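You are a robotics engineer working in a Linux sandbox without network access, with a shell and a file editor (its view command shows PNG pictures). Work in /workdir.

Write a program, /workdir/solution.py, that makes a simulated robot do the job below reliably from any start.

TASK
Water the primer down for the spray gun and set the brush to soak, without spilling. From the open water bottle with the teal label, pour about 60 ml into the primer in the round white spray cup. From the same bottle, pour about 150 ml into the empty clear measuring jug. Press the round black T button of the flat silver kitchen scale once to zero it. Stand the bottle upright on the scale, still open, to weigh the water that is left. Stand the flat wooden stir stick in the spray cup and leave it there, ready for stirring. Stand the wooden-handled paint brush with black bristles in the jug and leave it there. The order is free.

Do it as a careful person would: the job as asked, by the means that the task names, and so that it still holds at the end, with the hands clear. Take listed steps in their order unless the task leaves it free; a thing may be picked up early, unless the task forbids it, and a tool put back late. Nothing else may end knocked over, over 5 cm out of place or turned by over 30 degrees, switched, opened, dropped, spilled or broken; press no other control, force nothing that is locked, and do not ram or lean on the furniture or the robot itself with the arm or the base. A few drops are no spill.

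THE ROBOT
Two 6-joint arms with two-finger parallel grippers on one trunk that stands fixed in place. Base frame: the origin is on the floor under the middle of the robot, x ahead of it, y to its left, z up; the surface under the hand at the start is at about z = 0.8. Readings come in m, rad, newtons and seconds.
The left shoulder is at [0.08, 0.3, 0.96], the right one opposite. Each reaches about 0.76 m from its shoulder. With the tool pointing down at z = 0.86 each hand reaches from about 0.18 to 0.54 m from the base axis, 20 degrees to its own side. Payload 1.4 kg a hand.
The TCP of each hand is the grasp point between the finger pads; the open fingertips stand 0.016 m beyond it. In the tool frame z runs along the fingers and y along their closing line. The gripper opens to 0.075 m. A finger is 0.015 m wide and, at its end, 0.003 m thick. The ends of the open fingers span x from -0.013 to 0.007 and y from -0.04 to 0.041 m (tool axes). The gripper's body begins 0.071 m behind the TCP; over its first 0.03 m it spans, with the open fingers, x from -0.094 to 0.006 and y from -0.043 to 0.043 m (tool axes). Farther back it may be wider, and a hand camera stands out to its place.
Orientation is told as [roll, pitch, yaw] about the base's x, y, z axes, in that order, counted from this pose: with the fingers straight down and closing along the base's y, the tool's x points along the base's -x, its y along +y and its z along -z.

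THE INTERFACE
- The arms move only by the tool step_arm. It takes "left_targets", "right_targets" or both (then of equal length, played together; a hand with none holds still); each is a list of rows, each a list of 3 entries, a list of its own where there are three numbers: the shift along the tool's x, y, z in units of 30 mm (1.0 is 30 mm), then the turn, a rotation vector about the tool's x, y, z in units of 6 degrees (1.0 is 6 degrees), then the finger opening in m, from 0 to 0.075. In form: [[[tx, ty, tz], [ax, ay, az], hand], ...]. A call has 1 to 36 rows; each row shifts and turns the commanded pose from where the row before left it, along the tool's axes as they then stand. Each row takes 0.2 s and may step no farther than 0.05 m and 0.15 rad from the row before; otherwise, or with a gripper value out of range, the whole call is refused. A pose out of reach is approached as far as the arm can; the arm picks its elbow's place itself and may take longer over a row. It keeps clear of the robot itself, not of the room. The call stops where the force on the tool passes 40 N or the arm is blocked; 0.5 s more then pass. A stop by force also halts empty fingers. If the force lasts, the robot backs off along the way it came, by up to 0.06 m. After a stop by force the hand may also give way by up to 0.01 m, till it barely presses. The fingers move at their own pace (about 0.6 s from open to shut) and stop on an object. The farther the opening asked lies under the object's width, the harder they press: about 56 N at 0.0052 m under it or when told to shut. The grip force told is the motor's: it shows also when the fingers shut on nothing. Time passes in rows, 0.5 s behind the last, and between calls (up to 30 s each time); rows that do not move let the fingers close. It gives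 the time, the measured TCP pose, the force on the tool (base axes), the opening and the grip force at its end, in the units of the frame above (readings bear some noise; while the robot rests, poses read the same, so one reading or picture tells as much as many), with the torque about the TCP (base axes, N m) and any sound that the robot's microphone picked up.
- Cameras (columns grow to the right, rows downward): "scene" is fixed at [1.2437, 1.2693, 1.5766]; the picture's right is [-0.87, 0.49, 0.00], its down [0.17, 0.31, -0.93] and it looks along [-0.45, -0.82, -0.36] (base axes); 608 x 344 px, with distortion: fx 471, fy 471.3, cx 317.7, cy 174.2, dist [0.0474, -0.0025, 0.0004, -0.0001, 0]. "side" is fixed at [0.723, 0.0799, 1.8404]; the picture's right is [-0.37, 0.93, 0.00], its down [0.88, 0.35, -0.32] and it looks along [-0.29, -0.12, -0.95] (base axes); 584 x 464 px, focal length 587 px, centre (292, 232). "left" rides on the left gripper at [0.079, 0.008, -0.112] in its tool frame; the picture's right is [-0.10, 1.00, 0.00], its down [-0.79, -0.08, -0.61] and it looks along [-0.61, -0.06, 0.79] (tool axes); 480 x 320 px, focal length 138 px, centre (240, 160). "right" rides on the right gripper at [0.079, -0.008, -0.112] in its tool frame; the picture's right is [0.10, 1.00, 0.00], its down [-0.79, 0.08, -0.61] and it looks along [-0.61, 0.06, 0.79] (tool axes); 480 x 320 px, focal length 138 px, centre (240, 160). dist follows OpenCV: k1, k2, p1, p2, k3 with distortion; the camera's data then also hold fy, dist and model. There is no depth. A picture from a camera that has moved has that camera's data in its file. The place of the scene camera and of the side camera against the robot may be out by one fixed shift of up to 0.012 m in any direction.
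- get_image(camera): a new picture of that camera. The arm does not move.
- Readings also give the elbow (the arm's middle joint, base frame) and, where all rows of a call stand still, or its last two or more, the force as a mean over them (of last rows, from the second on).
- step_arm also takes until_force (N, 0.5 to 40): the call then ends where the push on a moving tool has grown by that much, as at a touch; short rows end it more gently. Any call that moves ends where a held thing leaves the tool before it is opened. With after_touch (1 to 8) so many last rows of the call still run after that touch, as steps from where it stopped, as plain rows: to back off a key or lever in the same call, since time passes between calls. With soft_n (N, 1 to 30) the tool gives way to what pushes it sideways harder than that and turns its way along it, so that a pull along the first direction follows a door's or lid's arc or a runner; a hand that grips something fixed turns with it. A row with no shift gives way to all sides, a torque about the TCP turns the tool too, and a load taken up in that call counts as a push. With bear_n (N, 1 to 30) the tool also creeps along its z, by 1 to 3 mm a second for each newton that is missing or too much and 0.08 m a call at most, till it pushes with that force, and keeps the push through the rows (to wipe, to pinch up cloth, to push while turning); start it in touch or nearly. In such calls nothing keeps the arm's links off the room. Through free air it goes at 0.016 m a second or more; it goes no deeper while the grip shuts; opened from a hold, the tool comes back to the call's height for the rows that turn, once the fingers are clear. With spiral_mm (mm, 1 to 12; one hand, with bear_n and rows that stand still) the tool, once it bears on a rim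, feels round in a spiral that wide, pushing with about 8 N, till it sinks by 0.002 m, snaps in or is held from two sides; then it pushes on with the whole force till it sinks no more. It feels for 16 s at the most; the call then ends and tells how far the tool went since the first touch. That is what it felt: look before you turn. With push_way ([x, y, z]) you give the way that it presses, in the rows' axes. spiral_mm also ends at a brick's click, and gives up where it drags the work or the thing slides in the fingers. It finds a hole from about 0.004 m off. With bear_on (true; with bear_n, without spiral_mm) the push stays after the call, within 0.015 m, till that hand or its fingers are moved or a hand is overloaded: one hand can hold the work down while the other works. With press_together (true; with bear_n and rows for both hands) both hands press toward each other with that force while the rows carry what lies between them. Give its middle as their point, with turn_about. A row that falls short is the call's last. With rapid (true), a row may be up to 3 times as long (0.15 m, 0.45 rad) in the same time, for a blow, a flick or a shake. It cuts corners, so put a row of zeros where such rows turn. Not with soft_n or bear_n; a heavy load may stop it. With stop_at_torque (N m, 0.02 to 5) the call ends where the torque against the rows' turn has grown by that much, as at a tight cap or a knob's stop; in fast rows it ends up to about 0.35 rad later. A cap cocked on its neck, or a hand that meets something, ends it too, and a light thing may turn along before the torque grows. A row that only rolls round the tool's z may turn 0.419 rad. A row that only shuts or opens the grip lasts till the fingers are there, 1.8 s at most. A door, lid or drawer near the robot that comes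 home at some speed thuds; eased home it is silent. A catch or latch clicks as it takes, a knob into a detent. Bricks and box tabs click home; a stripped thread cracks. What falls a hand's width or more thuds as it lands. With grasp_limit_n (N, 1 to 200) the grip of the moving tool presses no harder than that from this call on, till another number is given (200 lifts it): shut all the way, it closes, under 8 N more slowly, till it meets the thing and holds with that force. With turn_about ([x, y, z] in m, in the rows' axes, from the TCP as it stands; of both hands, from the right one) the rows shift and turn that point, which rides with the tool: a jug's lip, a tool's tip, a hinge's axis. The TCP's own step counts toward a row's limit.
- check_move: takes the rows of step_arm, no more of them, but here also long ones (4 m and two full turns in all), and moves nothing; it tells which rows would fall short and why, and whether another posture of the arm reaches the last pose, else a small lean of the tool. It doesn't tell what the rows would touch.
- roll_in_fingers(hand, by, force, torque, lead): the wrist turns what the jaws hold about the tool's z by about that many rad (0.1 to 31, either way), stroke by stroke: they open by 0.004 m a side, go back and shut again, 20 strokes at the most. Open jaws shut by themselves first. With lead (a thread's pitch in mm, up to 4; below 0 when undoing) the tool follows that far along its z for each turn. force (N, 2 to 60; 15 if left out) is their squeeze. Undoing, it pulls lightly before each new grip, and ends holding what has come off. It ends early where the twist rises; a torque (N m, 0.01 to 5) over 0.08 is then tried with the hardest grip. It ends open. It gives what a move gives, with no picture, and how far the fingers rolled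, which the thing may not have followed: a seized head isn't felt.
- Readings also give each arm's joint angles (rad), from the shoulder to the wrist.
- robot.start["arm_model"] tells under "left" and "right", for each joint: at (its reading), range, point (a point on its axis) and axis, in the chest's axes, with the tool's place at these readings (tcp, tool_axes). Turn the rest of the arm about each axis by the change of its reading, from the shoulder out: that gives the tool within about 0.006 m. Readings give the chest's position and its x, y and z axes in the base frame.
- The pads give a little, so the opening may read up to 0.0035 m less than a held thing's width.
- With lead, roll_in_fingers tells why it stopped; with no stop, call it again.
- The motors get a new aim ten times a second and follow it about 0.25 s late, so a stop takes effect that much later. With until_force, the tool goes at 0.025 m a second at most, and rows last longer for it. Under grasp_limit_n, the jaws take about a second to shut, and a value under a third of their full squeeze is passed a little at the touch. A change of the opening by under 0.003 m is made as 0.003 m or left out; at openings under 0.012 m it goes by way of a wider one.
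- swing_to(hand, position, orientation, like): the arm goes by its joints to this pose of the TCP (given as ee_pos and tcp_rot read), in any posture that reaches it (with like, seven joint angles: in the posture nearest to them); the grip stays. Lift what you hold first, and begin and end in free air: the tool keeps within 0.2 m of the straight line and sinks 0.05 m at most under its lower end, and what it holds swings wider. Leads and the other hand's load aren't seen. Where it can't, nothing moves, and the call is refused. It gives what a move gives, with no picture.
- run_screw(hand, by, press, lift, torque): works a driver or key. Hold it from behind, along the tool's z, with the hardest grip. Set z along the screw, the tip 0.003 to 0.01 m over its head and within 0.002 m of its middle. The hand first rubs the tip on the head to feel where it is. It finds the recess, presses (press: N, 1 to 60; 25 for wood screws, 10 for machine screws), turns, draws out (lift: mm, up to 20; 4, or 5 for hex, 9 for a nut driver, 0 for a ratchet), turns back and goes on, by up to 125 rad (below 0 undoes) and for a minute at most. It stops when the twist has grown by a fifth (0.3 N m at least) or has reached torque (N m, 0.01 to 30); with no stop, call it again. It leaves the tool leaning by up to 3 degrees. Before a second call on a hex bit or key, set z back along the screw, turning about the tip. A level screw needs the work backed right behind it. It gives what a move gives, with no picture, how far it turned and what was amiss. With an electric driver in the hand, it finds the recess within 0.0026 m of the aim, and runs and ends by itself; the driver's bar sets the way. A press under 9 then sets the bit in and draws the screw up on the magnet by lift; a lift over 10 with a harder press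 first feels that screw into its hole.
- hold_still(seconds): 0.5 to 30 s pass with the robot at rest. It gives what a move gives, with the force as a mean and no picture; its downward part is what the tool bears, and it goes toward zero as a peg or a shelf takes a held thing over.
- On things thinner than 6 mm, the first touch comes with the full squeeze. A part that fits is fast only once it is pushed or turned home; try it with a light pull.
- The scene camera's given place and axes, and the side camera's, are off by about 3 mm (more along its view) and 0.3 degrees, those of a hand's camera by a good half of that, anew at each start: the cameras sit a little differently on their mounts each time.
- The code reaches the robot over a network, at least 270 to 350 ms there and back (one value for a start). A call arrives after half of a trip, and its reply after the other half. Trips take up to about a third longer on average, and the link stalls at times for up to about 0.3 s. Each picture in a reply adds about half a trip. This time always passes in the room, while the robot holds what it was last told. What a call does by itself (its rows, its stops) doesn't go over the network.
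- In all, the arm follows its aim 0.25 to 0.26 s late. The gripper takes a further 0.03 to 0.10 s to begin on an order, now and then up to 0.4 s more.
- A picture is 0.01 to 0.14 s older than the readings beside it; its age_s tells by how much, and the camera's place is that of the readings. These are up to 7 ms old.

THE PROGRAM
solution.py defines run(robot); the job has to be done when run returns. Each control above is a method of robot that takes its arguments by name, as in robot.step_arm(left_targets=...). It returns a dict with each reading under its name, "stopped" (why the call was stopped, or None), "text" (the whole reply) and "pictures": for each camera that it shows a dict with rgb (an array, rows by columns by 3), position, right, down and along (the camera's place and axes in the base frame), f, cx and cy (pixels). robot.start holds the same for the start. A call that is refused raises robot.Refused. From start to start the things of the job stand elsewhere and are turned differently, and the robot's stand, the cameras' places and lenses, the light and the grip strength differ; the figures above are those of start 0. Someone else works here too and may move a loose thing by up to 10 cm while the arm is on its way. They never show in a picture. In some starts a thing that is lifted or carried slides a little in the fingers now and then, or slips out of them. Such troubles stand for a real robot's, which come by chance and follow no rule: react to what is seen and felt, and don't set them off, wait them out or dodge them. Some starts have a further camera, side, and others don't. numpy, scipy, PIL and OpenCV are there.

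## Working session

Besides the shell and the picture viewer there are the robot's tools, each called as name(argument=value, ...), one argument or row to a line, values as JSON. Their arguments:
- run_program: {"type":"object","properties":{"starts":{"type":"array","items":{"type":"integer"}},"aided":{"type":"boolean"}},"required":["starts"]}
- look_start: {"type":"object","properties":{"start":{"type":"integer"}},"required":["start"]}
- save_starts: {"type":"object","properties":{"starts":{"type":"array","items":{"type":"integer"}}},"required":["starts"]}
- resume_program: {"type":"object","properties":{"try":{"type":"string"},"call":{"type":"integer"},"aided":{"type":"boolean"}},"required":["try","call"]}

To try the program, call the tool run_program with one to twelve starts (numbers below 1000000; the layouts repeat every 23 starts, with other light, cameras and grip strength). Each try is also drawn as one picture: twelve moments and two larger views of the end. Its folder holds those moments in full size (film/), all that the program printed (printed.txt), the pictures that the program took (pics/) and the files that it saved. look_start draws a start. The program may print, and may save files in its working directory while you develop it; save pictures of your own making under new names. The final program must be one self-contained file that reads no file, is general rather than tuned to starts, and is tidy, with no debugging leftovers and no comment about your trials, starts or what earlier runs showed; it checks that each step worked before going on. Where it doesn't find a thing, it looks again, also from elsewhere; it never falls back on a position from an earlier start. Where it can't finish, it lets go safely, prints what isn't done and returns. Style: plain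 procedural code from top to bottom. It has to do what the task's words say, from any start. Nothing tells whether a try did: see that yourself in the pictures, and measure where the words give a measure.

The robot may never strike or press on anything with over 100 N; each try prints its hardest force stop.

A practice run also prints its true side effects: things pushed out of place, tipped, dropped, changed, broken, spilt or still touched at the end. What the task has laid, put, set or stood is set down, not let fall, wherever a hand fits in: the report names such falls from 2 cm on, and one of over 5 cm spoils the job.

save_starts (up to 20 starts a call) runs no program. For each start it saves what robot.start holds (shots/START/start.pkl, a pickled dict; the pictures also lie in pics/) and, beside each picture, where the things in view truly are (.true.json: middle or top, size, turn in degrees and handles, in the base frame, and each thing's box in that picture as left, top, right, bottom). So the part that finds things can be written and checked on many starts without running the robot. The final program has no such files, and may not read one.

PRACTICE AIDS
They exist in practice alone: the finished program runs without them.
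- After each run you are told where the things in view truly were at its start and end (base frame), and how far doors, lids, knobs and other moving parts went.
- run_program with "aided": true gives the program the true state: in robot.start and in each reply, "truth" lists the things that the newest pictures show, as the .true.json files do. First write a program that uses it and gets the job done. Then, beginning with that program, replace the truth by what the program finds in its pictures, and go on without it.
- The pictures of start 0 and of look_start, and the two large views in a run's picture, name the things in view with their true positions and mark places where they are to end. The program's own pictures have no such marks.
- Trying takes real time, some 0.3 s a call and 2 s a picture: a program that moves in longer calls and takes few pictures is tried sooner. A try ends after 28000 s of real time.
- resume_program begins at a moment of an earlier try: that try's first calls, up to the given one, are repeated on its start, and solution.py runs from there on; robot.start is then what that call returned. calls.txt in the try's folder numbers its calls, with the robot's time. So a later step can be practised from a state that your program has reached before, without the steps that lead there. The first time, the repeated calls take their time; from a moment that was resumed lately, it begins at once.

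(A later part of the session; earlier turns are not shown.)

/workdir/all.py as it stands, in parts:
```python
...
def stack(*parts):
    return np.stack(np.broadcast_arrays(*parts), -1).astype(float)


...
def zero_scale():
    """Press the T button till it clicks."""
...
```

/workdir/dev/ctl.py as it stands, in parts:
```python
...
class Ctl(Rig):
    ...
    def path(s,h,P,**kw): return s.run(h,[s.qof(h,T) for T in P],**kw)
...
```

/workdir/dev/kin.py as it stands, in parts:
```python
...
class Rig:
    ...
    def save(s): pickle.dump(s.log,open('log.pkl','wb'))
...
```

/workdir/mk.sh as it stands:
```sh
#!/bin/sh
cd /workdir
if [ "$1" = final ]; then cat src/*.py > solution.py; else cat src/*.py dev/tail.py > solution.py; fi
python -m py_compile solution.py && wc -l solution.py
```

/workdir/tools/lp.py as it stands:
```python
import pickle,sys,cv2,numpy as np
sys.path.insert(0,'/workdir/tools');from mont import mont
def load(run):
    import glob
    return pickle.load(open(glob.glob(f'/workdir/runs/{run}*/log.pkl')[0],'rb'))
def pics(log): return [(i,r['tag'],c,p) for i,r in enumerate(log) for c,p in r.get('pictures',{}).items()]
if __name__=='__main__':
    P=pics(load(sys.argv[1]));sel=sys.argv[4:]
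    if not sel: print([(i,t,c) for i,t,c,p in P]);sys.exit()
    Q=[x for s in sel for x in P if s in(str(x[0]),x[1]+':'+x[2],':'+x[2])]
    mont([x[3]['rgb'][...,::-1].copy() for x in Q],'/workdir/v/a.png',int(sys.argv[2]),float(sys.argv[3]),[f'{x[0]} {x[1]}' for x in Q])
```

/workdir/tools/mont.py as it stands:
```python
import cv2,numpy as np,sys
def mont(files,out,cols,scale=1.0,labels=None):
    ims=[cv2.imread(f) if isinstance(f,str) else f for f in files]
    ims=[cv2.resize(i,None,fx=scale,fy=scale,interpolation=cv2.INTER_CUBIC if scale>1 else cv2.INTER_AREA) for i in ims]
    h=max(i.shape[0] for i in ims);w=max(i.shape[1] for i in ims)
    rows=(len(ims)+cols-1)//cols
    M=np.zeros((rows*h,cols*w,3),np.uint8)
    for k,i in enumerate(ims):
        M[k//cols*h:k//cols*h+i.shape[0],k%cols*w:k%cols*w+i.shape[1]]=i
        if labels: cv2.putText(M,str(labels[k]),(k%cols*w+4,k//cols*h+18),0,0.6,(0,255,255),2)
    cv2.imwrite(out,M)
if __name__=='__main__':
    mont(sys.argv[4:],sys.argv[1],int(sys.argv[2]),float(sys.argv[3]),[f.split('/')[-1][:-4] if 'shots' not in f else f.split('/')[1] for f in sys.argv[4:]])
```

```bash
cd /workdir && python - <<'E'
import sys; sys.path.insert(0,'tools')
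from env import *
L=load('062_start5700')
print(L[59]['text']); print(L[60]['text'])
print(L[59]['kw'])
E
grep -n -A1 "> pour" runs/062_start5700/out.txt; ls runs/062_start5700/pics | sed -n 1,200p | grep -E "05[5-9]|06[0-9]"
```

```text
t: 148.7
left_ee_pos: [0.6572, -0.0851, 0.9874]
left_tcp_rot: [1.313, -0.422, -2.255]
left_contact_force: [-5.7, 3.2, -3.4]
left_torque: [0.05, 0.02, 0.05]
left_opening: 0.0563
left_gripper_force: 9.0
left_joint angles: [0.581, 0.925, 0.0, 1.115, -0.229, 1.367, -1.185]
left_elbow: [0.2529, 0.1729, 1.1191]
right_ee_pos: [0.287, -0.4488, 1.043]
right_tcp_rot: [0.006, -0.539, -0.606]
right_contact_force: [-1.0, -0.3, -0.4]
right_torque: [0.0, -0.02, 0.0]
right_opening: 0.075
right_gripper_force: 0.1
right_joint angles: [-0.579, -0.305, 0.0, 1.876, 1.031, 1.578, 0.023]
right_elbow: [0.01, -0.267, 1.212]
left joints allow a turn about the tool's z of: [0.698, -3.142]
chest position: [0.0001, 0.0001, 0.9599]
chest axes: [[1.0, 0.0, -0.0001], [0.0, 1.0, 0.0], [0.0001, 0.0, 1.0]]
stops so far: 1
t: 156.9
left_ee_pos: [0.4775, 0.4368, 1.0975]
left_tcp_rot: [0.45, -1.316, -0.143]
left_contact_force: [4.7, 1.0, -2.3]
left_torque: [0.03, 0.04, 0.01]
left_opening: 0.0561
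left_gripper_force: 8.3
left_joint angles: [-0.297, -0.215, 0.0, 2.119, -0.105, 1.593, -0.108]
left_elbow: [0.0261, 0.289, 1.218]
right_ee_pos: [0.287, -0.4488, 1.0431]
right_tcp_rot: [0.007, -0.539, -0.606]
right_contact_force: [0.0, -0.2, -0.2]
right_torque: [0.02, 0.01, -0.02]
right_opening: 0.075
right_gripper_force: 0.0
right_joint angles: [-0.579, -0.305, 0.0, 1.876, 1.031, 1.578, 0.023]
right_elbow: [0.01, -0.267, 1.212]
left joints allow a turn about the tool's z of: [1.92, -2.094]
chest position: [-0.0, 0.0001, 0.9599]
chest axes: [[1.0, 0.0, 0.0], [0.0, 1.0, 0.0], [0.0, 0.0, 1.0]]
stops so far: 1
{}
103:> pour jug #55 t=130.5 real=356
104- plan [-2.499 -0.153  0.067  0.052  0.   ] cost 4.86
--
193:> pour jug #87 t=221.8 real=685
194- plan [-2.293 -0.154  0.065  0.06   0.001] cost 4.90
--
279:> pour jug #117 t=312.5 real=1119
280- plan [-2.076 -0.179  0.067  0.029  0.002] cost 4.77
--
364:> pour jug #146 t=395.0 real=1443
365- plan [-2.165 -0.174  0.064  0.034  0.   ] cost 4.69
--
449:> pour cup #175 t=476.3 real=1721
450- plan [-1.525 -0.172  0.063  0.019  0.   ] cost 4.41
--
534:> pour cup #204 t=557.5 real=2086
535- plan [-1.989 -0.219  0.059  0.02   0.   ] cost 4.42
056_side.json
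056_side.png
057_scene.json
057_scene.png
058_left.json
058_left.png
060_left.json
060_left.png
068_side.json
068_side.png
069_scene.json
069_scene.png
```

```bash
cd /workdir && python - <<'E'
import sys; sys.path.insert(0,'tools')
from env import *
L=load('062_start5700')
print(L[58]['text'])
from PIL import Image
p='runs/062_start5700/pics/'
ims=[Image.open(p+n).convert('RGB') for n in ('056_side.png','057_scene.png','058_left.png')]
W=sum(i.width for i in ims);H=max(i.height for i in ims)
o=Image.new('RGB',(W,H));x=0
for i in ims:o.paste(i,(x,0));x+=i.width
o.save('v/blk.png')
E
```

```text
t: 146.3
left_ee_pos: [0.6565, -0.0848, 0.987]
left_tcp_rot: [1.306, -0.231, -2.257]
left_contact_force: [0.5, -1.3, -1.5]
left_torque: [-0.06, -0.03, -0.01]
left_opening: 0.0563
left_gripper_force: 9.4
left_joint angles: [0.599, 0.923, 0.0, 1.129, -0.22, 1.426, -1.372]
left_elbow: [0.25, 0.1699, 1.119]
right_ee_pos: [0.287, -0.4488, 1.043]
right_tcp_rot: [0.006, -0.539, -0.606]
right_contact_force: [0.2, -0.9, -0.2]
right_torque: [-0.03, 0.01, -0.02]
right_opening: 0.075
right_gripper_force: 0.0
right_joint angles: [-0.579, -0.305, 0.0, 1.876, 1.031, 1.578, 0.023]
right_elbow: [0.01, -0.267, 1.212]
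left joints allow a turn about the tool's z of: [0.524, -3.316]
chest position: [-0.0, 0.0001, 0.9599]
chest axes: [[1.0, 0.0, -0.0001], [0.0, 1.0, 0.0], [0.0001, 0.0, 1.0]]
stops so far: 1
stopped in row 14 (left hand): the arm was blocked; the commanded pose is now the measured one
```

View /workdir/v/blk.png

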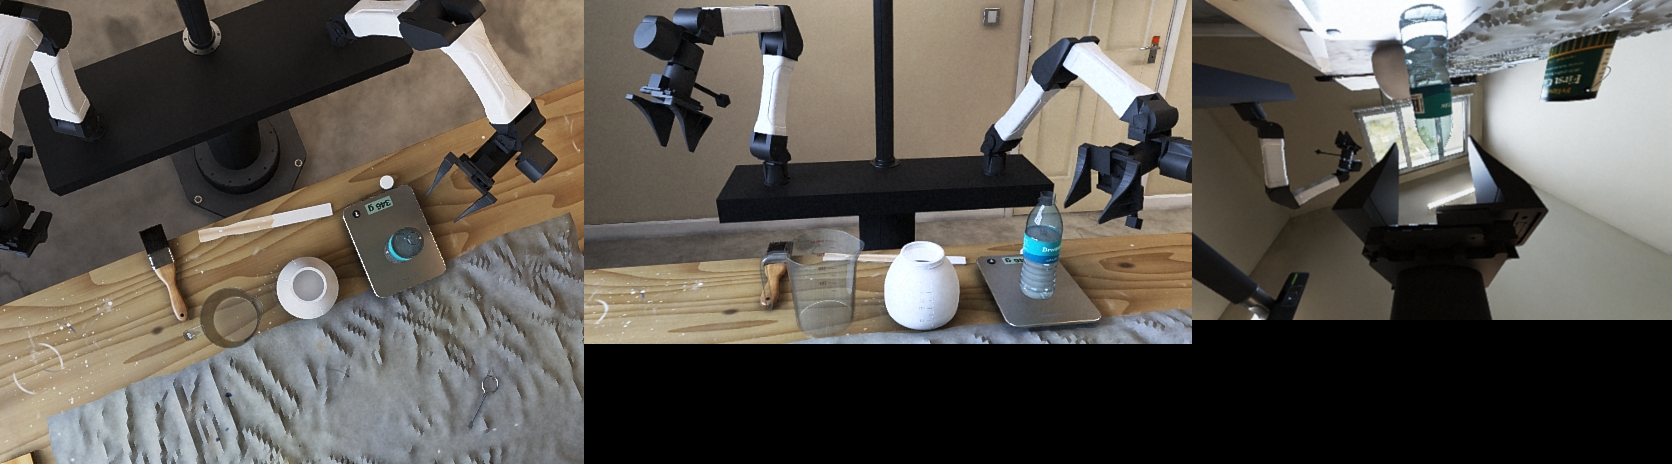

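```bash
cd /workdir && cp -r src /tmp/src_v15 && ./mk.sh final && awk 'length>120' solution.py | wc -l && python -m pyflakes solution.py 2>&1 | head; grep -n -E "open\(|truth|pickle|print\(" solution.py; tail -5 solution.py
```

```text
1729 solution.py
0
python3.13: No module named pyflakes
1700:            print("Mishap:", trouble)
1717:        print("Nothing is done:", trouble)
1726:            print("Not done:", what)
1729:    print(f"By the scale, the jug got {S['poured']['jug']} ml and the cup {S['poured']['cup']} ml.")
        if not (safe and attempt(step, 8)):
            print("Not done:", what)
            attempt(put_back, 3)
            safe = all(name in S["things"] for name in ROUND)
    print(f"By the scale, the jug got {S['poured']['jug']} ml and the cup {S['poured']['cup']} ml.")
```

run_program(
  starts=[6015,6016,6017,6018,6019,6020,6021,6022,6023,6024,6025,6026],
  aided=false,
)

```text
start 6015: the program ran to its end; ended at 801 s after 308 calls; force stops 0; side effects: none; picture: runs/063_start6015/film.png
truly, at the start (base frame, m): kitchen scale tare button middle [0.404, 0.225, 0.819], slid to -0.0 (shut 0.0, open 0.002); water bottle middle [0.768, 0.149, 0.9], turned 100.0 degrees; spray cup middle [0.498, 0.09, 0.859], turned 22.0 degrees; measuring jug middle [0.574, -0.109, 0.873], turned 180.0 degrees; kitchen scale pan top [0.508, 0.28, 0.818], turned -90.0 degrees; stir stick middle [0.37, 0.08, 0.802], turned -90.0 degrees; paint brush middle [0.369, -0.215, 0.808], turned -180.0 degrees; water bottle cap middle [0.36, 0.32, 0.805], turned -90.0 degrees; kitchen scale middle [0.49, 0.28, 0.809], turned -90.0 degrees
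truly, at the end (base frame, m): kitchen scale tare button middle [0.404, 0.225, 0.819], slid to -0.0 (shut 0.0, open 0.002); water bottle middle [0.511, 0.282, 0.918], turned 155.0 degrees; spray cup middle [0.498, 0.09, 0.859], turned 22.0 degrees; measuring jug middle [0.58, -0.107, 0.873], turned 179.0 degrees; kitchen scale pan top [0.508, 0.28, 0.818], turned -90.0 degrees; stir stick middle [0.532, 0.061, 0.936], turned 140.0 degrees; paint brush middle [0.615, -0.1, 0.9], turned -152.0 degrees; water bottle cap middle [0.36, 0.32, 0.805], turned -90.0 degrees; kitchen scale middle [0.49, 0.28, 0.809], turned -90.0 degrees
truly, parts that move: kitchen scale tare button slides from 0 (shut) to 2 (open) mm: -0 at the start, -0 to 2 on the way, -0 at the end
Mishap: the arm was stopped: stopped in row 8 (right hand): the held thing left the tool; the commanded pose is now the measured one
By the scale, the jug got 149 ml and the cup 55 ml.

start 6016: the program ran to its end; ended at 773 s after 288 calls; force stops 0; side effects: none; picture: runs/063_start6016/film.png
truly, at the start (base frame, m): kitchen scale tare button middle [0.454, 0.175, 0.819], slid to -0.0 (shut 0.0, open 0.002); water bottle middle [0.822, 0.172, 0.9], turned -114.0 degrees; spray cup middle [0.506, 0.047, 0.859], turned -87.0 degrees; measuring jug middle [0.599, -0.135, 0.873], turned -158.0 degrees; kitchen scale pan top [0.558, 0.23, 0.818], turned -90.0 degrees; stir stick middle [0.371, 0.025, 0.802], turned -86.0 degrees; paint brush middle [0.419, -0.265, 0.808], turned -180.0 degrees; water bottle cap middle [0.41, 0.27, 0.805], turned -90.0 degrees; kitchen scale middle [0.54, 0.23, 0.809], turned -90.0 degrees
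truly, at the end (base frame, m): kitchen scale tare button middle [0.454, 0.175, 0.819], slid to -0.0 (shut 0.0, open 0.002); water bottle middle [0.563, 0.234, 0.918], turned -163.0 degrees; spray cup middle [0.506, 0.047, 0.859], turned -87.0 degrees; measuring jug middle [0.601, -0.135, 0.873], turned -158.0 degrees; kitchen scale pan top [0.558, 0.23, 0.818], turned -90.0 degrees; stir stick middle [0.533, 0.083, 0.936], turned -125.0 degrees; paint brush middle [0.636, -0.12, 0.899], turned -160.0 degrees; water bottle cap middle [0.41, 0.27, 0.805], turned -90.0 degrees; kitchen scale middle [0.54, 0.23, 0.809], turned -90.0 degrees
truly, parts that move: kitchen scale tare button slides from 0 (shut) to 2 (open) mm: -0 at the start, -0 to 2 on the way, -0 at the end; primer can bail turns from 127 (shut) to 0 (open) degrees: 127 at the start, 127 to 127 on the way, 127 at the end
By the scale, the jug got 147 ml and the cup 59 ml.

start 6017: the program ran to its end; ended at 968 s after 350 calls; force stops 0; side effects: none; picture: runs/063_start6017/film.png
truly, at the start (base frame, m): kitchen scale tare button middle [0.454, 0.175, 0.819], slid to -0.0 (shut 0.0, open 0.002); water bottle middle [0.718, 0.087, 0.9], turned -149.0 degrees; spray cup middle [0.522, 0.024, 0.859], turned -9.0 degrees; measuring jug middle [0.57, -0.175, 0.872], turned -90.0 degrees; kitchen scale pan top [0.558, 0.23, 0.818], turned -90.0 degrees; stir stick middle [0.42, 0.03, 0.802], turned -90.0 degrees; paint brush middle [0.419, -0.265, 0.808], turned -180.0 degrees; water bottle cap middle [0.41, 0.27, 0.805], turned -90.0 degrees; kitchen scale middle [0.54, 0.23, 0.809], turned -90.0 degrees
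truly, at the end (base frame, m): kitchen scale tare button middle [0.454, 0.175, 0.819], slid to -0.0 (shut 0.0, open 0.002); water bottle middle [0.562, 0.229, 0.917], turned -101.0 degrees; spray cup middle [0.522, 0.024, 0.859], turned -9.0 degrees; measuring jug middle [0.57, -0.175, 0.872], turned -90.0 degrees; kitchen scale pan top [0.558, 0.23, 0.818], turned -90.0 degrees; stir stick middle [0.554, -0.006, 0.936], turned 137.0 degrees; paint brush middle [0.583, -0.144, 0.9], turned -129.0 degrees; water bottle cap middle [0.41, 0.27, 0.805], turned -90.0 degrees; kitchen scale middle [0.54, 0.23, 0.809], turned -90.0 degrees
truly, parts that move: kitchen scale tare button slides from 0 (shut) to 2 (open) mm: -0 at the start, -0 to 1.5 on the way, -0 at the end; gun battery latch turns from 0 (shut) to 45 (open) degrees: -0 at the start, -0 to -0 on the way, -0 at the end
Mishap: the bottle has been moved
By the scale, the jug got 152 ml and the cup 59 ml.

start 6018: the program ran to its end; ended at 812 s after 297 calls; force stops 0; side effects: none; picture: runs/063_start6018/film.png
truly, at the start (base frame, m): kitchen scale tare button middle [0.404, 0.225, 0.819], slid to -0.0 (shut 0.0, open 0.002); water bottle middle [0.739, 0.205, 0.9], turned -9.0 degrees; spray cup middle [0.571, 0.085, 0.86], turned 14.0 degrees; measuring jug middle [0.548, -0.082, 0.873], turned -10.0 degrees; kitchen scale pan top [0.508, 0.28, 0.818], turned -90.0 degrees; stir stick middle [0.37, 0.08, 0.802], turned -90.0 degrees; paint brush middle [0.369, -0.215, 0.808], turned -180.0 degrees; water bottle cap middle [0.36, 0.32, 0.805], turned -90.0 degrees; kitchen scale middle [0.49, 0.28, 0.809], turned -90.0 degrees
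truly, at the end (base frame, m): kitchen scale tare button middle [0.404, 0.225, 0.819], slid to -0.0 (shut 0.0, open 0.002); water bottle middle [0.512, 0.281, 0.918], turned 59.0 degrees; spray cup middle [0.571, 0.085, 0.86], turned 14.0 degrees; measuring jug middle [0.549, -0.082, 0.873], turned -11.0 degrees; kitchen scale pan top [0.508, 0.28, 0.818], turned -90.0 degrees; stir stick middle [0.614, 0.076, 0.936], turned 166.0 degrees; paint brush middle [0.543, -0.06, 0.901], turned -120.0 degrees; water bottle cap middle [0.36, 0.32, 0.805], turned -90.0 degrees; kitchen scale middle [0.49, 0.28, 0.809], turned -90.0 degrees
truly, parts that move: kitchen scale tare button slides from 0 (shut) to 2 (open) mm: -0 at the start, -0 to 2 on the way, -0 at the end
By the scale, the jug got 146 ml and the cup 63 ml.

start 6019: the program ran to its end; ended at 767 s after 287 calls; force stops 0; side effects: none; picture: runs/063_start6019/film.png
truly, at the start (base frame, m): kitchen scale tare button middle [0.404, 0.225, 0.819], slid to -0.0 (shut 0.0, open 0.002); water bottle middle [0.788, 0.203, 0.9], turned -49.0 degrees; spray cup middle [0.562, 0.072, 0.86], turned 12.0 degrees; measuring jug middle [0.562, -0.193, 0.873], turned 90.0 degrees; kitchen scale pan top [0.508, 0.28, 0.818], turned -90.0 degrees; stir stick middle [0.37, 0.08, 0.802], turned -90.0 degrees; paint brush middle [0.369, -0.215, 0.808], turned -180.0 degrees; water bottle cap middle [0.36, 0.32, 0.805], turned -90.0 degrees; kitchen scale middle [0.49, 0.28, 0.809], turned -90.0 degrees
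truly, at the end (base frame, m): kitchen scale tare button middle [0.404, 0.225, 0.819], slid to -0.0 (shut 0.0, open 0.002); water bottle middle [0.514, 0.28, 0.918], turned 99.0 degrees; spray cup middle [0.562, 0.072, 0.86], turned 12.0 degrees; measuring jug middle [0.565, -0.192, 0.873], turned 90.0 degrees; kitchen scale pan top [0.508, 0.28, 0.818], turned -90.0 degrees; stir stick middle [0.605, 0.079, 0.936], turned -172.0 degrees; paint brush middle [0.582, -0.197, 0.9], turned -153.0 degrees; water bottle cap middle [0.36, 0.32, 0.805], turned -90.0 degrees; kitchen scale middle [0.49, 0.28, 0.809], turned -90.0 degrees
truly, parts that move: kitchen scale tare button slides from 0 (shut) to 2 (open) mm: -0 at the start, -0 to 2 on the way, -0 at the end
Mishap: the arm was stopped: stopped in row 9 (left hand): the held thing left the tool; the commanded pose is now the measured one
By the scale, the jug got 157 ml and the cup 55 ml.

start 6020: the program ran to its end; ended at 716 s after 268 calls; force stops 0; side effects: none; picture: runs/063_start6020/film.png
truly, at the start (base frame, m): kitchen scale tare button middle [0.354, 0.125, 0.819], slid to -0.0 (shut 0.0, open 0.002); water bottle middle [0.675, 0.001, 0.9], turned -174.0 degrees; spray cup middle [0.482, -0.015, 0.86], turned 91.0 degrees; measuring jug middle [0.497, -0.186, 0.873], turned -13.0 degrees; kitchen scale pan top [0.458, 0.18, 0.818], turned -90.0 degrees; stir stick middle [0.32, -0.02, 0.802], turned -90.0 degrees; paint brush middle [0.319, -0.315, 0.808], turned -180.0 degrees; water bottle cap middle [0.31, 0.22, 0.805], turned -90.0 degrees; kitchen scale middle [0.44, 0.18, 0.809], turned -90.0 degrees
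truly, at the end (base frame, m): kitchen scale tare button middle [0.354, 0.125, 0.819], slid to -0.0 (shut 0.0, open 0.002); water bottle middle [0.462, 0.181, 0.918], turned 180.0 degrees; spray cup middle [0.482, -0.015, 0.86], turned 91.0 degrees; measuring jug middle [0.498, -0.186, 0.873], turned -12.0 degrees; kitchen scale pan top [0.458, 0.18, 0.818], turned -90.0 degrees; stir stick middle [0.528, -0.028, 0.939], turned 166.0 degrees; paint brush middle [0.49, -0.163, 0.9], turned -107.0 degrees; water bottle cap middle [0.31, 0.22, 0.805], turned -90.0 degrees; kitchen scale middle [0.44, 0.18, 0.809], turned -90.0 degrees
truly, parts that move: kitchen scale tare button slides from 0 (shut) to 2 (open) mm: -0 at the start, -0 to 2 on the way, -0 at the end
By the scale, the jug got 151 ml and the cup 56 ml.

start 6021: the program ran to its end; ended at 786 s after 295 calls; force stops 0; side effects: none; picture: runs/063_start6021/film.png
truly, at the start (base frame, m): kitchen scale tare button middle [0.454, 0.275, 0.819], slid to -0.0 (shut 0.0, open 0.002); water bottle middle [0.776, 0.256, 0.9], turned 130.0 degrees; spray cup middle [0.493, 0.141, 0.859], turned 26.0 degrees; measuring jug middle [0.608, -0.044, 0.873], turned 176.0 degrees; kitchen scale pan top [0.558, 0.33, 0.818], turned -90.0 degrees; stir stick middle [0.373, 0.171, 0.802], turned -95.0 degrees; paint brush middle [0.419, -0.165, 0.808], turned -180.0 degrees; water bottle cap middle [0.41, 0.37, 0.805], turned -90.0 degrees; kitchen scale middle [0.54, 0.33, 0.809], turned -90.0 degrees
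truly, at the end (base frame, m): kitchen scale tare button middle [0.454, 0.275, 0.819], slid to -0.0 (shut 0.0, open 0.002); water bottle middle [0.566, 0.336, 0.918], turned 80.0 degrees; spray cup middle [0.493, 0.141, 0.859], turned 26.0 degrees; measuring jug middle [0.609, -0.043, 0.873], turned 176.0 degrees; kitchen scale pan top [0.558, 0.33, 0.818], turned -90.0 degrees; stir stick middle [0.531, 0.117, 0.936], turned 148.0 degrees; paint brush middle [0.654, -0.025, 0.909], turned -141.0 degrees; water bottle cap middle [0.41, 0.37, 0.805], turned -90.0 degrees; kitchen scale middle [0.54, 0.33, 0.809], turned -90.0 degrees
truly, parts that move: kitchen scale tare button slides from 0 (shut) to 2 (open) mm: -0 at the start, -0 to 1 on the way, -0 at the end
Mishap: the stick is not seen where it was
By the scale, the jug got 145 ml and the cup 60 ml.

start 6022: the program ran to its end; ended at 740 s after 276 calls; force stops 0; side effects: none; picture: runs/063_start6022/film.png
truly, at the start (base frame, m): kitchen scale tare button middle [0.454, 0.175, 0.819], slid to -0.0 (shut 0.0, open 0.002); water bottle middle [0.743, 0.012, 0.9], turned 46.0 degrees; spray cup middle [0.567, 0.011, 0.859], turned 76.0 degrees; measuring jug middle [0.57, -0.175, 0.872], turned -90.0 degrees; kitchen scale pan top [0.558, 0.23, 0.818], turned -90.0 degrees; stir stick middle [0.394, -0.02, 0.802], turned 80.0 degrees; paint brush middle [0.419, -0.265, 0.808], turned -180.0 degrees; water bottle cap middle [0.41, 0.27, 0.805], turned -90.0 degrees; kitchen scale middle [0.54, 0.23, 0.809], turned -90.0 degrees
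truly, at the end (base frame, m): kitchen scale tare button middle [0.454, 0.175, 0.819], slid to -0.0 (shut 0.0, open 0.002); water bottle middle [0.565, 0.229, 0.918], turned 133.0 degrees; spray cup middle [0.567, 0.011, 0.859], turned 76.0 degrees; measuring jug middle [0.571, -0.173, 0.872], turned -90.0 degrees; kitchen scale pan top [0.558, 0.23, 0.818], turned -90.0 degrees; stir stick middle [0.612, 0.008, 0.937], turned 176.0 degrees; paint brush middle [0.573, -0.127, 0.903], turned -121.0 degrees; water bottle cap middle [0.41, 0.27, 0.805], turned -90.0 degrees; kitchen scale middle [0.54, 0.23, 0.809], turned -90.0 degrees
truly, parts that move: kitchen scale tare button slides from 0 (shut) to 2 (open) mm: -0 at the start, -0 to 1.5 on the way, -0 at the end
Mishap: the brush has been moved
By the scale, the jug got 146 ml and the cup 58 ml.

start 6023: the program ran to its end; ended at 658 s after 247 calls; force stops 0; side effects: none; picture: runs/063_start6023/film.png
truly, at the start (base frame, m): kitchen scale tare button middle [0.454, 0.175, 0.819], slid to -0.0 (shut 0.0, open 0.002); water bottle middle [0.721, 0.062, 0.9], turned -7.0 degrees; spray cup middle [0.604, 0.038, 0.86], turned -93.0 degrees; measuring jug middle [0.533, -0.152, 0.872], turned 2.0 degrees; kitchen scale pan top [0.558, 0.23, 0.818], turned -90.0 degrees; stir stick middle [0.38, 0.018, 0.802], turned 91.0 degrees; paint brush middle [0.419, -0.265, 0.808], turned -180.0 degrees; water bottle cap middle [0.41, 0.27, 0.805], turned -90.0 degrees; kitchen scale middle [0.54, 0.23, 0.809], turned -90.0 degrees
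truly, at the end (base frame, m): kitchen scale tare button middle [0.454, 0.175, 0.819], slid to -0.0 (shut 0.0, open 0.002); water bottle middle [0.558, 0.233, 0.918], turned -72.0 degrees; spray cup middle [0.604, 0.038, 0.86], turned -93.0 degrees; measuring jug middle [0.533, -0.152, 0.872], turned 2.0 degrees; kitchen scale pan top [0.558, 0.23, 0.818], turned -90.0 degrees; stir stick middle [0.641, 0.033, 0.932], turned 171.0 degrees; paint brush middle [0.539, -0.155, 0.901], turned -178.0 degrees; water bottle cap middle [0.41, 0.27, 0.805], turned -90.0 degrees; kitchen scale middle [0.54, 0.23, 0.809], turned -90.0 degrees
truly, parts that move: kitchen scale tare button slides from 0 (shut) to 2 (open) mm: -0 at the start, -0 to 2 on the way, -0 at the end
Mishap: the brush has been moved
By the scale, the jug got 145 ml and the cup 56 ml.

start 6024: the program ran to its end; ended at 979 s after 368 calls; force stops 0; side effects: none; picture: runs/063_start6024/film.png
truly, at the start (base frame, m): kitchen scale tare button middle [0.404, 0.275, 0.819], slid to -0.0 (shut 0.0, open 0.002); water bottle middle [0.77, 0.256, 0.9], turned -134.0 degrees; spray cup middle [0.551, 0.137, 0.86], turned 13.0 degrees; measuring jug middle [0.52, -0.075, 0.872], turned -90.0 degrees; kitchen scale pan top [0.508, 0.33, 0.818], turned -90.0 degrees; stir stick middle [0.362, 0.088, 0.802], turned -65.0 degrees; paint brush middle [0.369, -0.165, 0.808], turned -180.0 degrees; water bottle cap middle [0.36, 0.37, 0.805], turned -90.0 degrees; kitchen scale middle [0.49, 0.33, 0.809], turned -90.0 degrees
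truly, at the end (base frame, m): kitchen scale tare button middle [0.404, 0.275, 0.819], slid to -0.0 (shut 0.0, open 0.002); water bottle middle [0.513, 0.331, 0.918], turned -106.0 degrees; spray cup middle [0.551, 0.137, 0.86], turned 13.0 degrees; measuring jug middle [0.52, -0.075, 0.872], turned -90.0 degrees; kitchen scale pan top [0.508, 0.33, 0.818], turned -90.0 degrees; stir stick middle [0.593, 0.158, 0.939], turned -154.0 degrees; paint brush middle [0.54, -0.052, 0.9], turned -149.0 degrees; water bottle cap middle [0.36, 0.37, 0.805], turned -90.0 degrees; kitchen scale middle [0.49, 0.33, 0.809], turned -90.0 degrees
truly, parts that move: kitchen scale tare button slides from 0 (shut) to 2 (open) mm: -0 at the start, -0 to 1.6 on the way, -0 at the end
Mishap: the arm was stopped: stopped in row 9 (left hand): the held thing left the tool; the commanded pose is now the measured one
By the scale, the jug got 147 ml and the cup 63 ml.

start 6025: the program ran to its end; ended at 746 s after 276 calls; force stops 0; side effects: none; picture: runs/063_start6025/film.png
truly, at the start (base frame, m): kitchen scale tare button middle [0.504, 0.125, 0.819], slid to -0.0 (shut 0.0, open 0.002); water bottle middle [0.765, 0.062, 0.9], turned 140.0 degrees; spray cup middle [0.6, -0.022, 0.859], turned -87.0 degrees; measuring jug middle [0.624, -0.197, 0.872], turned -15.0 degrees; kitchen scale pan top [0.608, 0.18, 0.818], turned -90.0 degrees; stir stick middle [0.469, -0.099, 0.802], turned 77.0 degrees; paint brush middle [0.469, -0.315, 0.808], turned -180.0 degrees; water bottle cap middle [0.46, 0.22, 0.805], turned -90.0 degrees; kitchen scale middle [0.59, 0.18, 0.809], turned -90.0 degrees
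truly, at the end (base frame, m): kitchen scale tare button middle [0.504, 0.125, 0.819], slid to -0.0 (shut 0.0, open 0.002); water bottle middle [0.615, 0.18, 0.917], turned 158.0 degrees; spray cup middle [0.6, -0.022, 0.859], turned -87.0 degrees; measuring jug middle [0.624, -0.197, 0.872], turned -15.0 degrees; kitchen scale pan top [0.608, 0.18, 0.818], turned -90.0 degrees; stir stick middle [0.644, -0.02, 0.935], turned -178.0 degrees; paint brush middle [0.634, -0.167, 0.908], turned -132.0 degrees; water bottle cap middle [0.46, 0.22, 0.805], turned -90.0 degrees
truly, parts that move: kitchen scale tare button slides from 0 (shut) to 2 (open) mm: -0 at the start, -0 to 1.7 on the way, -0 at the end
Mishap: the brush is not seen where it was
By the scale, the jug got 147 ml and the cup 59 ml.

start 6026: the program ran to its end; ended at 850 s after 317 calls; force stops 0; side effects: none; picture: runs/063_start6026/film.png
truly, at the start (base frame, m): kitchen scale tare button middle [0.454, 0.125, 0.819], slid to -0.0 (shut 0.0, open 0.002); water bottle middle [0.704, 0.036, 0.9], turned -119.0 degrees; spray cup middle [0.532, 0.006, 0.859], turned -175.0 degrees; measuring jug middle [0.599, -0.176, 0.873], turned 6.0 degrees; kitchen scale pan top [0.558, 0.18, 0.818], turned -90.0 degrees; stir stick middle [0.42, -0.02, 0.802], turned -90.0 degrees; paint brush middle [0.419, -0.315, 0.808], turned -180.0 degrees; water bottle cap middle [0.41, 0.22, 0.805], turned -90.0 degrees; kitchen scale middle [0.54, 0.18, 0.809], turned -90.0 degrees
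truly, at the end (base frame, m): kitchen scale tare button middle [0.454, 0.125, 0.819], slid to -0.0 (shut 0.0, open 0.002); water bottle middle [0.565, 0.185, 0.918], turned -53.0 degrees; spray cup middle [0.532, 0.006, 0.859], turned -175.0 degrees; measuring jug middle [0.599, -0.176, 0.873], turned 6.0 degrees; kitchen scale pan top [0.558, 0.18, 0.818], turned -90.0 degrees; stir stick middle [0.577, 0.008, 0.937], turned -178.0 degrees; paint brush middle [0.616, -0.163, 0.909], turned -166.0 degrees; water bottle cap middle [0.41, 0.22, 0.805], turned -90.0 degrees; kitchen scale middle [0.54, 0.18, 0.809], turned -90.0 degrees
truly, parts that move: kitchen scale tare button slides from 0 (shut) to 2 (open) mm: -0 at the start, -0 to 2 on the way, -0 at the end
By the scale, the jug got 148 ml and the cup 64 ml.
```

```bash
cd /workdir && python - <<'E'
from PIL import Image, ImageDraw
import glob
fs=sorted(glob.glob('runs/063_start*/film.png'))
o=Image.new('RGB',(640*3,365*4))
for i,f in enumerate(fs):
    d=f.rsplit('/',1)[0]
    last=sorted(glob.glob(d+'/pics/*scene.png'))[-1]
    im=Image.open(last).convert('RGB').resize((640,362))
    ImageDraw.Draw(im).text((5,5),d[-4:],fill=(255,255,0))
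    o.paste(im,(640*(i%3),365*(i//3)))
o.save('v/end063.png')
E
ls runs/063_start6021 runs/063_start6021/film; ls runs/063_start6021/pics | head -40; for s in 6015 6019 6024; do grep -n -i -E "left the|stop" runs/063_start$s/calls.txt | head; done
```

```text
runs/063_start6021:
calls.txt
film
film.png
pics
printed.txt
solution.py

runs/063_start6021/film:
00_0s.png
01_51s.png
02_91s.png
03_173s.png
04_246s.png
05_328s.png
06_440s.png
07_486s.png
08_554s.png
09_672s.png
10_751s.png
11_786s.png
000_left.json
000_left.png
000_right.json
000_right.png
000_scene.json
000_scene.png
000_side.json
000_side.png
009_side.json
009_side.png
010_scene.json
010_scene.png
011_side.json
011_side.png
012_scene.json
012_scene.png
015_side.json
015_side.png
016_scene.json
016_scene.png
017_left.json
017_left.png
019_left.json
019_left.png
026_side.json
026_side.png
027_scene.json
027_scene.png
028_left.json
028_left.png
030_left.json
030_left.png
038_side.json
038_side.png
039_scene.json
039_scene.png
042_side.json
042_side.png
043_scene.json
043_scene.png
```

View /workdir/v/end063.png

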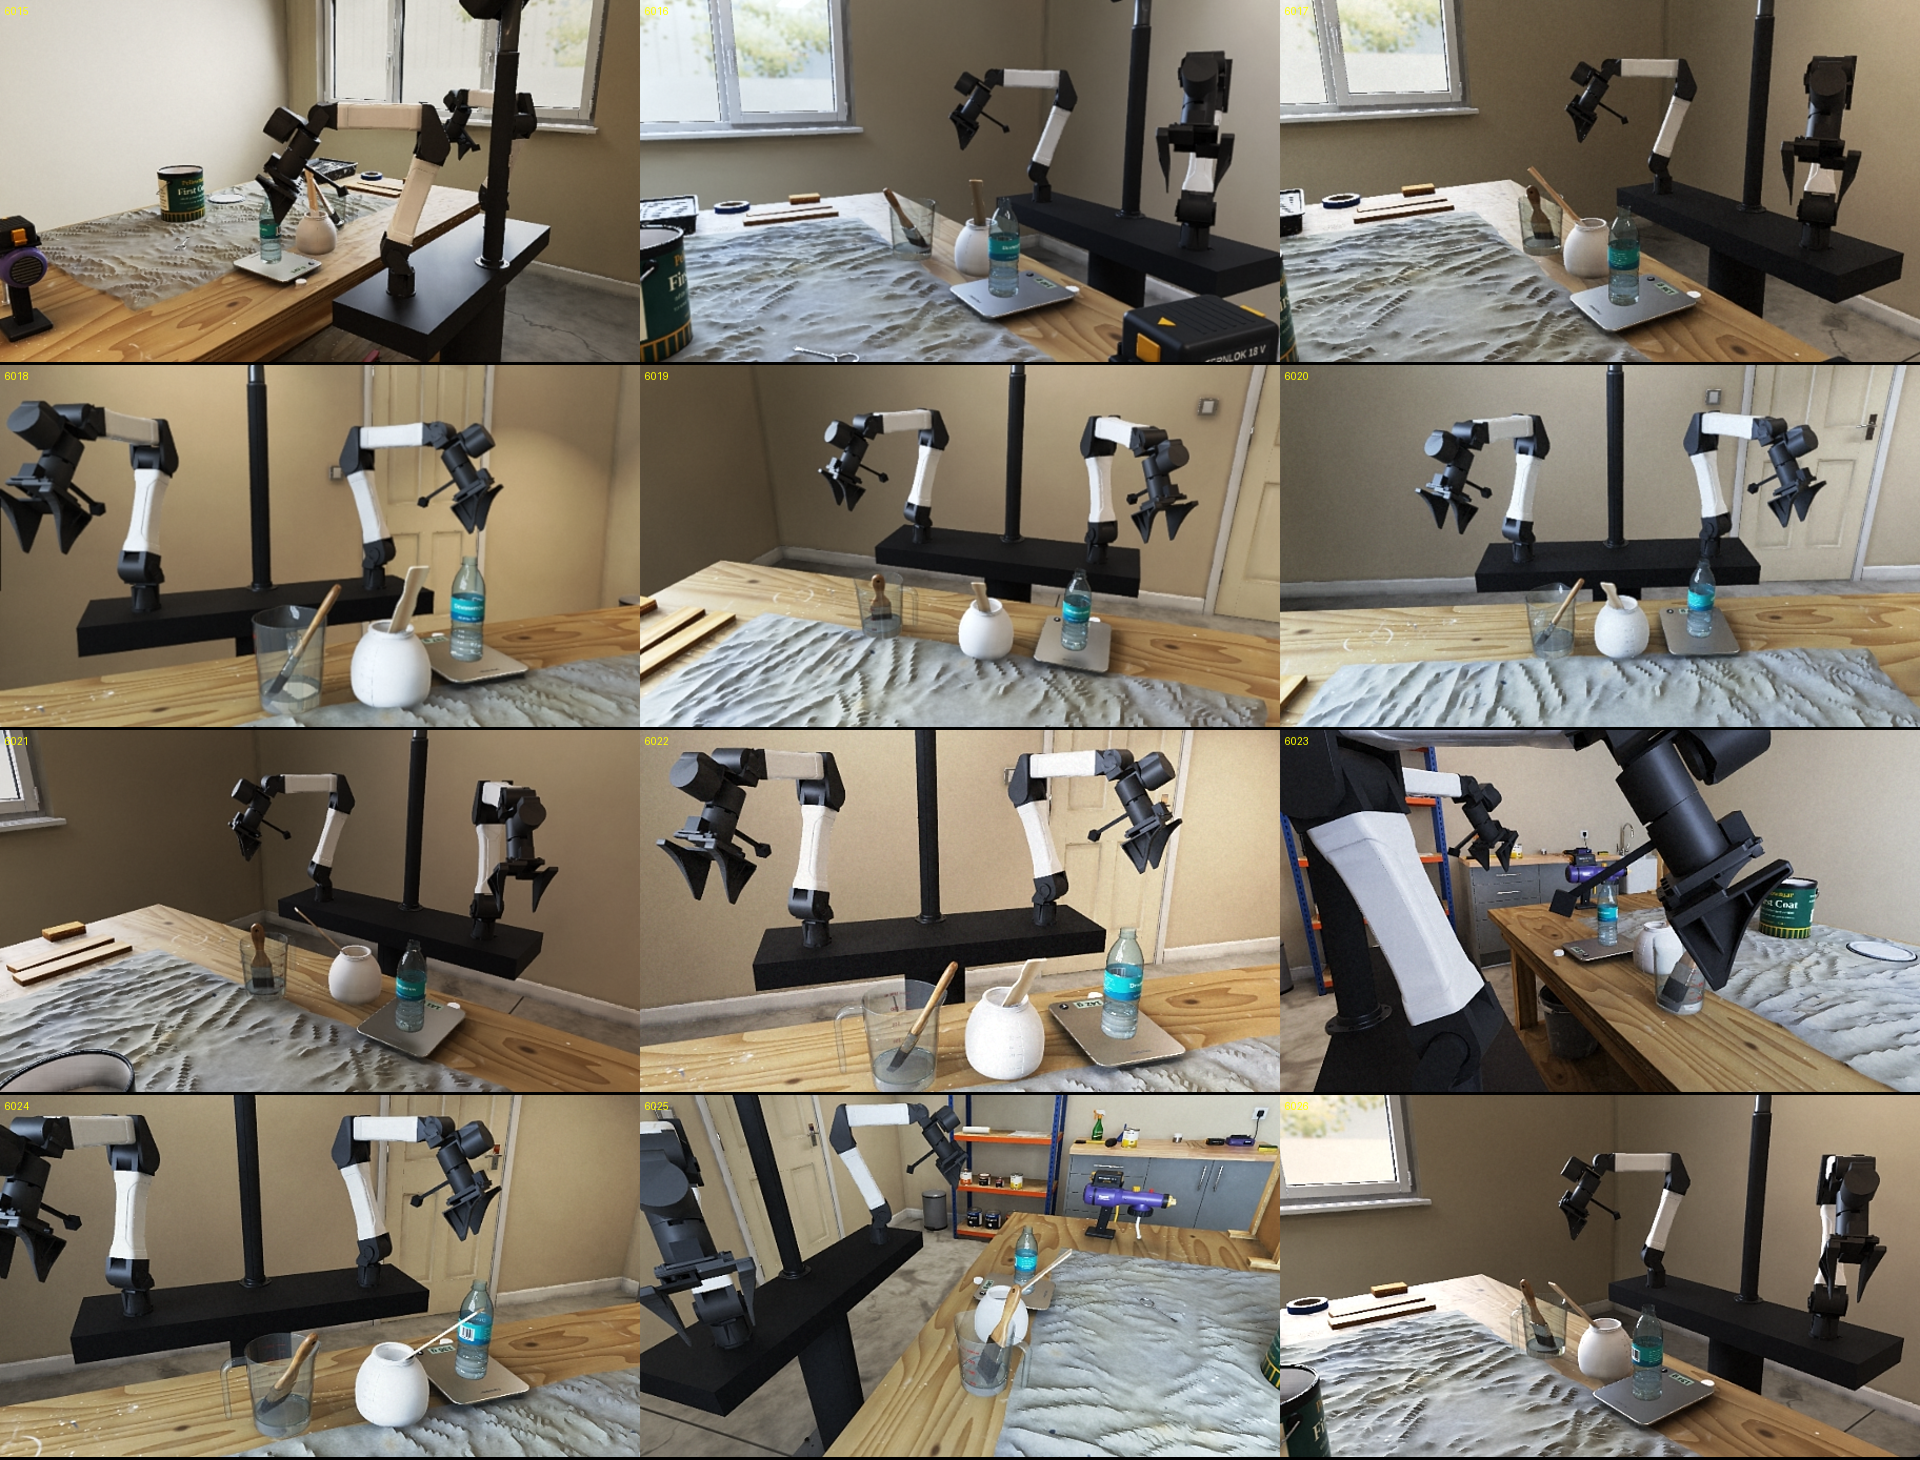

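```bash
cd /workdir && python - <<'E'
import glob, json, re, numpy as np, cv2
from PIL import Image, ImageDraw
scale={6015:(.49,.28),6016:(.54,.23),6017:(.54,.23),6018:(.49,.28),6019:(.49,.28),6020:(.44,.18),6021:(.54,.33),6022:(.54,.23),6023:(.54,.23),6024:(.49,.33),6025:(.59,.18),6026:(.54,.18)}
def crop(f,c):
    j=json.load(open(f[:-4]+'.json')); im=np.array(Image.open(f).convert('RGB'))
    u,v=np.meshgrid(np.arange(.05,-.05,-.0005),np.arange(.03,-.03,-.0005))
    P=np.stack([c[0]-.086+v,c[1]+u,0*u+.818],-1)-j['position']
    x,y,z=P@np.array(j['right']),P@np.array(j['down']),P@np.array(j['along'])
    return Image.fromarray(cv2.remap(im,(j['f']*x/z+j['cx']-.5).astype('f4'),(j['f']*y/z+j['cy']-.5).astype('f4'),cv2.INTER_CUBIC))
o=Image.new('RGB',(200*8+10,122*6))
for i,s in enumerate(scale):
    d=f'runs/063_start{s}'
    fs=sorted(glob.glob(d+'/pics/*side.png'))
    t=open(d+'/printed.txt').read(); a,b=map(int,re.search(r'got (\d+) ml and the cup (\d+)',t).groups())
    x0,y0=810*(i//6),122*(i%6)
    for k,f in enumerate((fs[1],fs[4],fs[-1])):
        o.paste(crop(f,scale[s]),(x0+200*k,y0))
    ImageDraw.Draw(o).text((x0+610,y0+40),f'{s}\njug {a} cup {b}\n346-sum = {346-a-b}',fill=(255,255,0))
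o.save('v/disp063.png')
E
```

```text
(no output)
```

View /workdir/v/disp063.png

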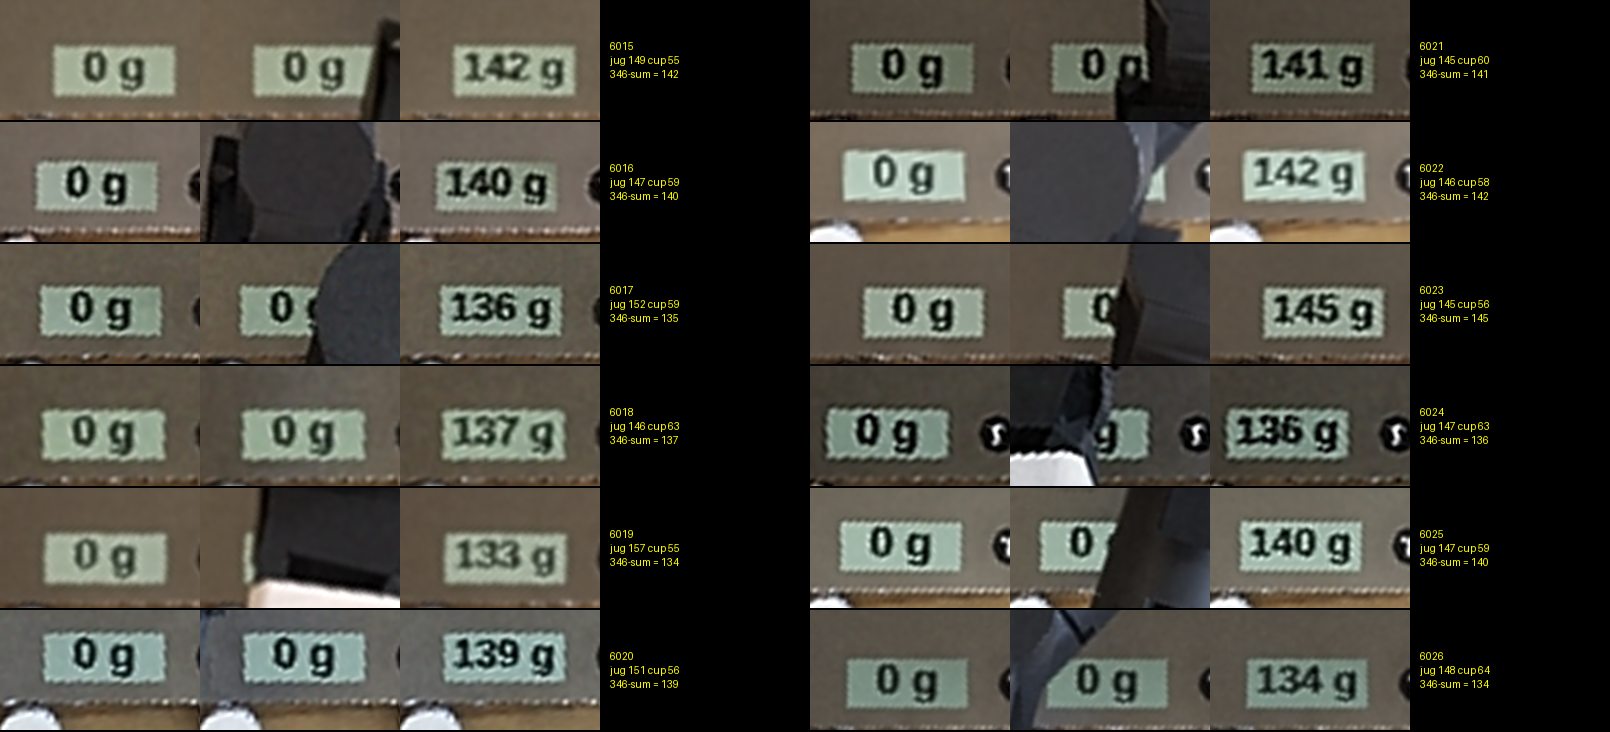

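```bash
cd /workdir && sed -n 10,26p runs/063_start6021/calls.txt; grep -l "on the way" -r runs 2>/dev/null | head -3; python - <<'E'
import glob,re
rows=[]
for f in sorted(glob.glob('runs/0[3-6]*/out.txt')):
    t=open(f).read()
    m=re.search(r'> zero_scale(.*?)\n> ',t,re.S)
    if not m: continue
    s=m.group(1)
    ls=[l for l in s.split('\n') if re.match(r'\s+l #',l) or 'click' in l]
    idx=[i for i,l in enumerate(ls) if 'click' in l]
    if not idx: rows.append((f,'none'));continue
    i=idx[0]
    l=ls[i+1]
    e=re.search(r'err \[(.*?)\]',l).group(1).split()[-1]
    F=re.search(r'F \[(.*?)\]',l).group(1).split(',')[-1]
    rows.append((f[5:18],i-3,len(idx),e,F))
from collections import Counter
print(len(rows),Counter(r[1] for r in rows),Counter(r[2] for r in rows if len(r)>2))
print(Counter((r[1],r[3]) for r in rows if len(r)>2))
print([r for r in rows if r[0].startswith('062')])
E
```

```text
10 20.5 s get_image
11 37.8 s step_arm
12 38.1 s get_image
13 38.6 s get_image
14 39.8 s get_image
15 43.0 s step_arm
16 43.3 s get_image
17 45.9 s step_arm
18 48.5 s step_arm
19 51.1 s step_arm
20 55.0 s step_arm
21 55.4 s get_image
22 55.9 s get_image
23 57.1 s get_image
24 60.0 s step_arm
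25 60.4 s get_image
26 63.1 s step_arm
135 Counter({0: 109, 'none': 9, 1: 6, 4: 5, 2: 4, 5: 1, 3: 1}) Counter({1: 125, 2: 1})
Counter({(0, '4'): 31, (0, '3'): 21, (0, '5'): 20, (0, '7'): 12, (0, '2'): 8, (0, '6'): 8, (1, '6'): 4, (0, '8'): 3, (0, '9'): 2, (4, '8'): 2, (2, '6'): 2, (2, '5'): 2, (0, '1'): 2, (0, '10'): 1, (5, '6'): 1, (4, '9'): 1, (3, '-1'): 1, (4, '7'): 1, (0, '11'): 1, (1, '5'): 1, (1, '4'): 1, (4, '4'): 1})
[('062_start5700', 0, 1, '3', ' 4.1'), ('062_start5701', 0, 1, '5', ' 5.3'), ('062_start5702', 0, 1, '4', ' 7.5'), ('062_start5703', 1, 1, '6', ' 4.9'), ('062_start5704', 0, 1, '7', ' 6.2'), ('062_start5705', 0, 1, '5', ' 6.4'), ('062_start5706', 0, 1, '3', ' 4.9'), ('062_start5707', 0, 1, '4', ' 3.8'), ('062_start5708', 0, 1, '3', ' 5.2'), ('062_start5709', 0, 1, '4', ' 4.5'), ('062_start5710', 0, 1, '2', ' 2.3'), ('062_start5711', 0, 1, '3', ' 5.7')]
```

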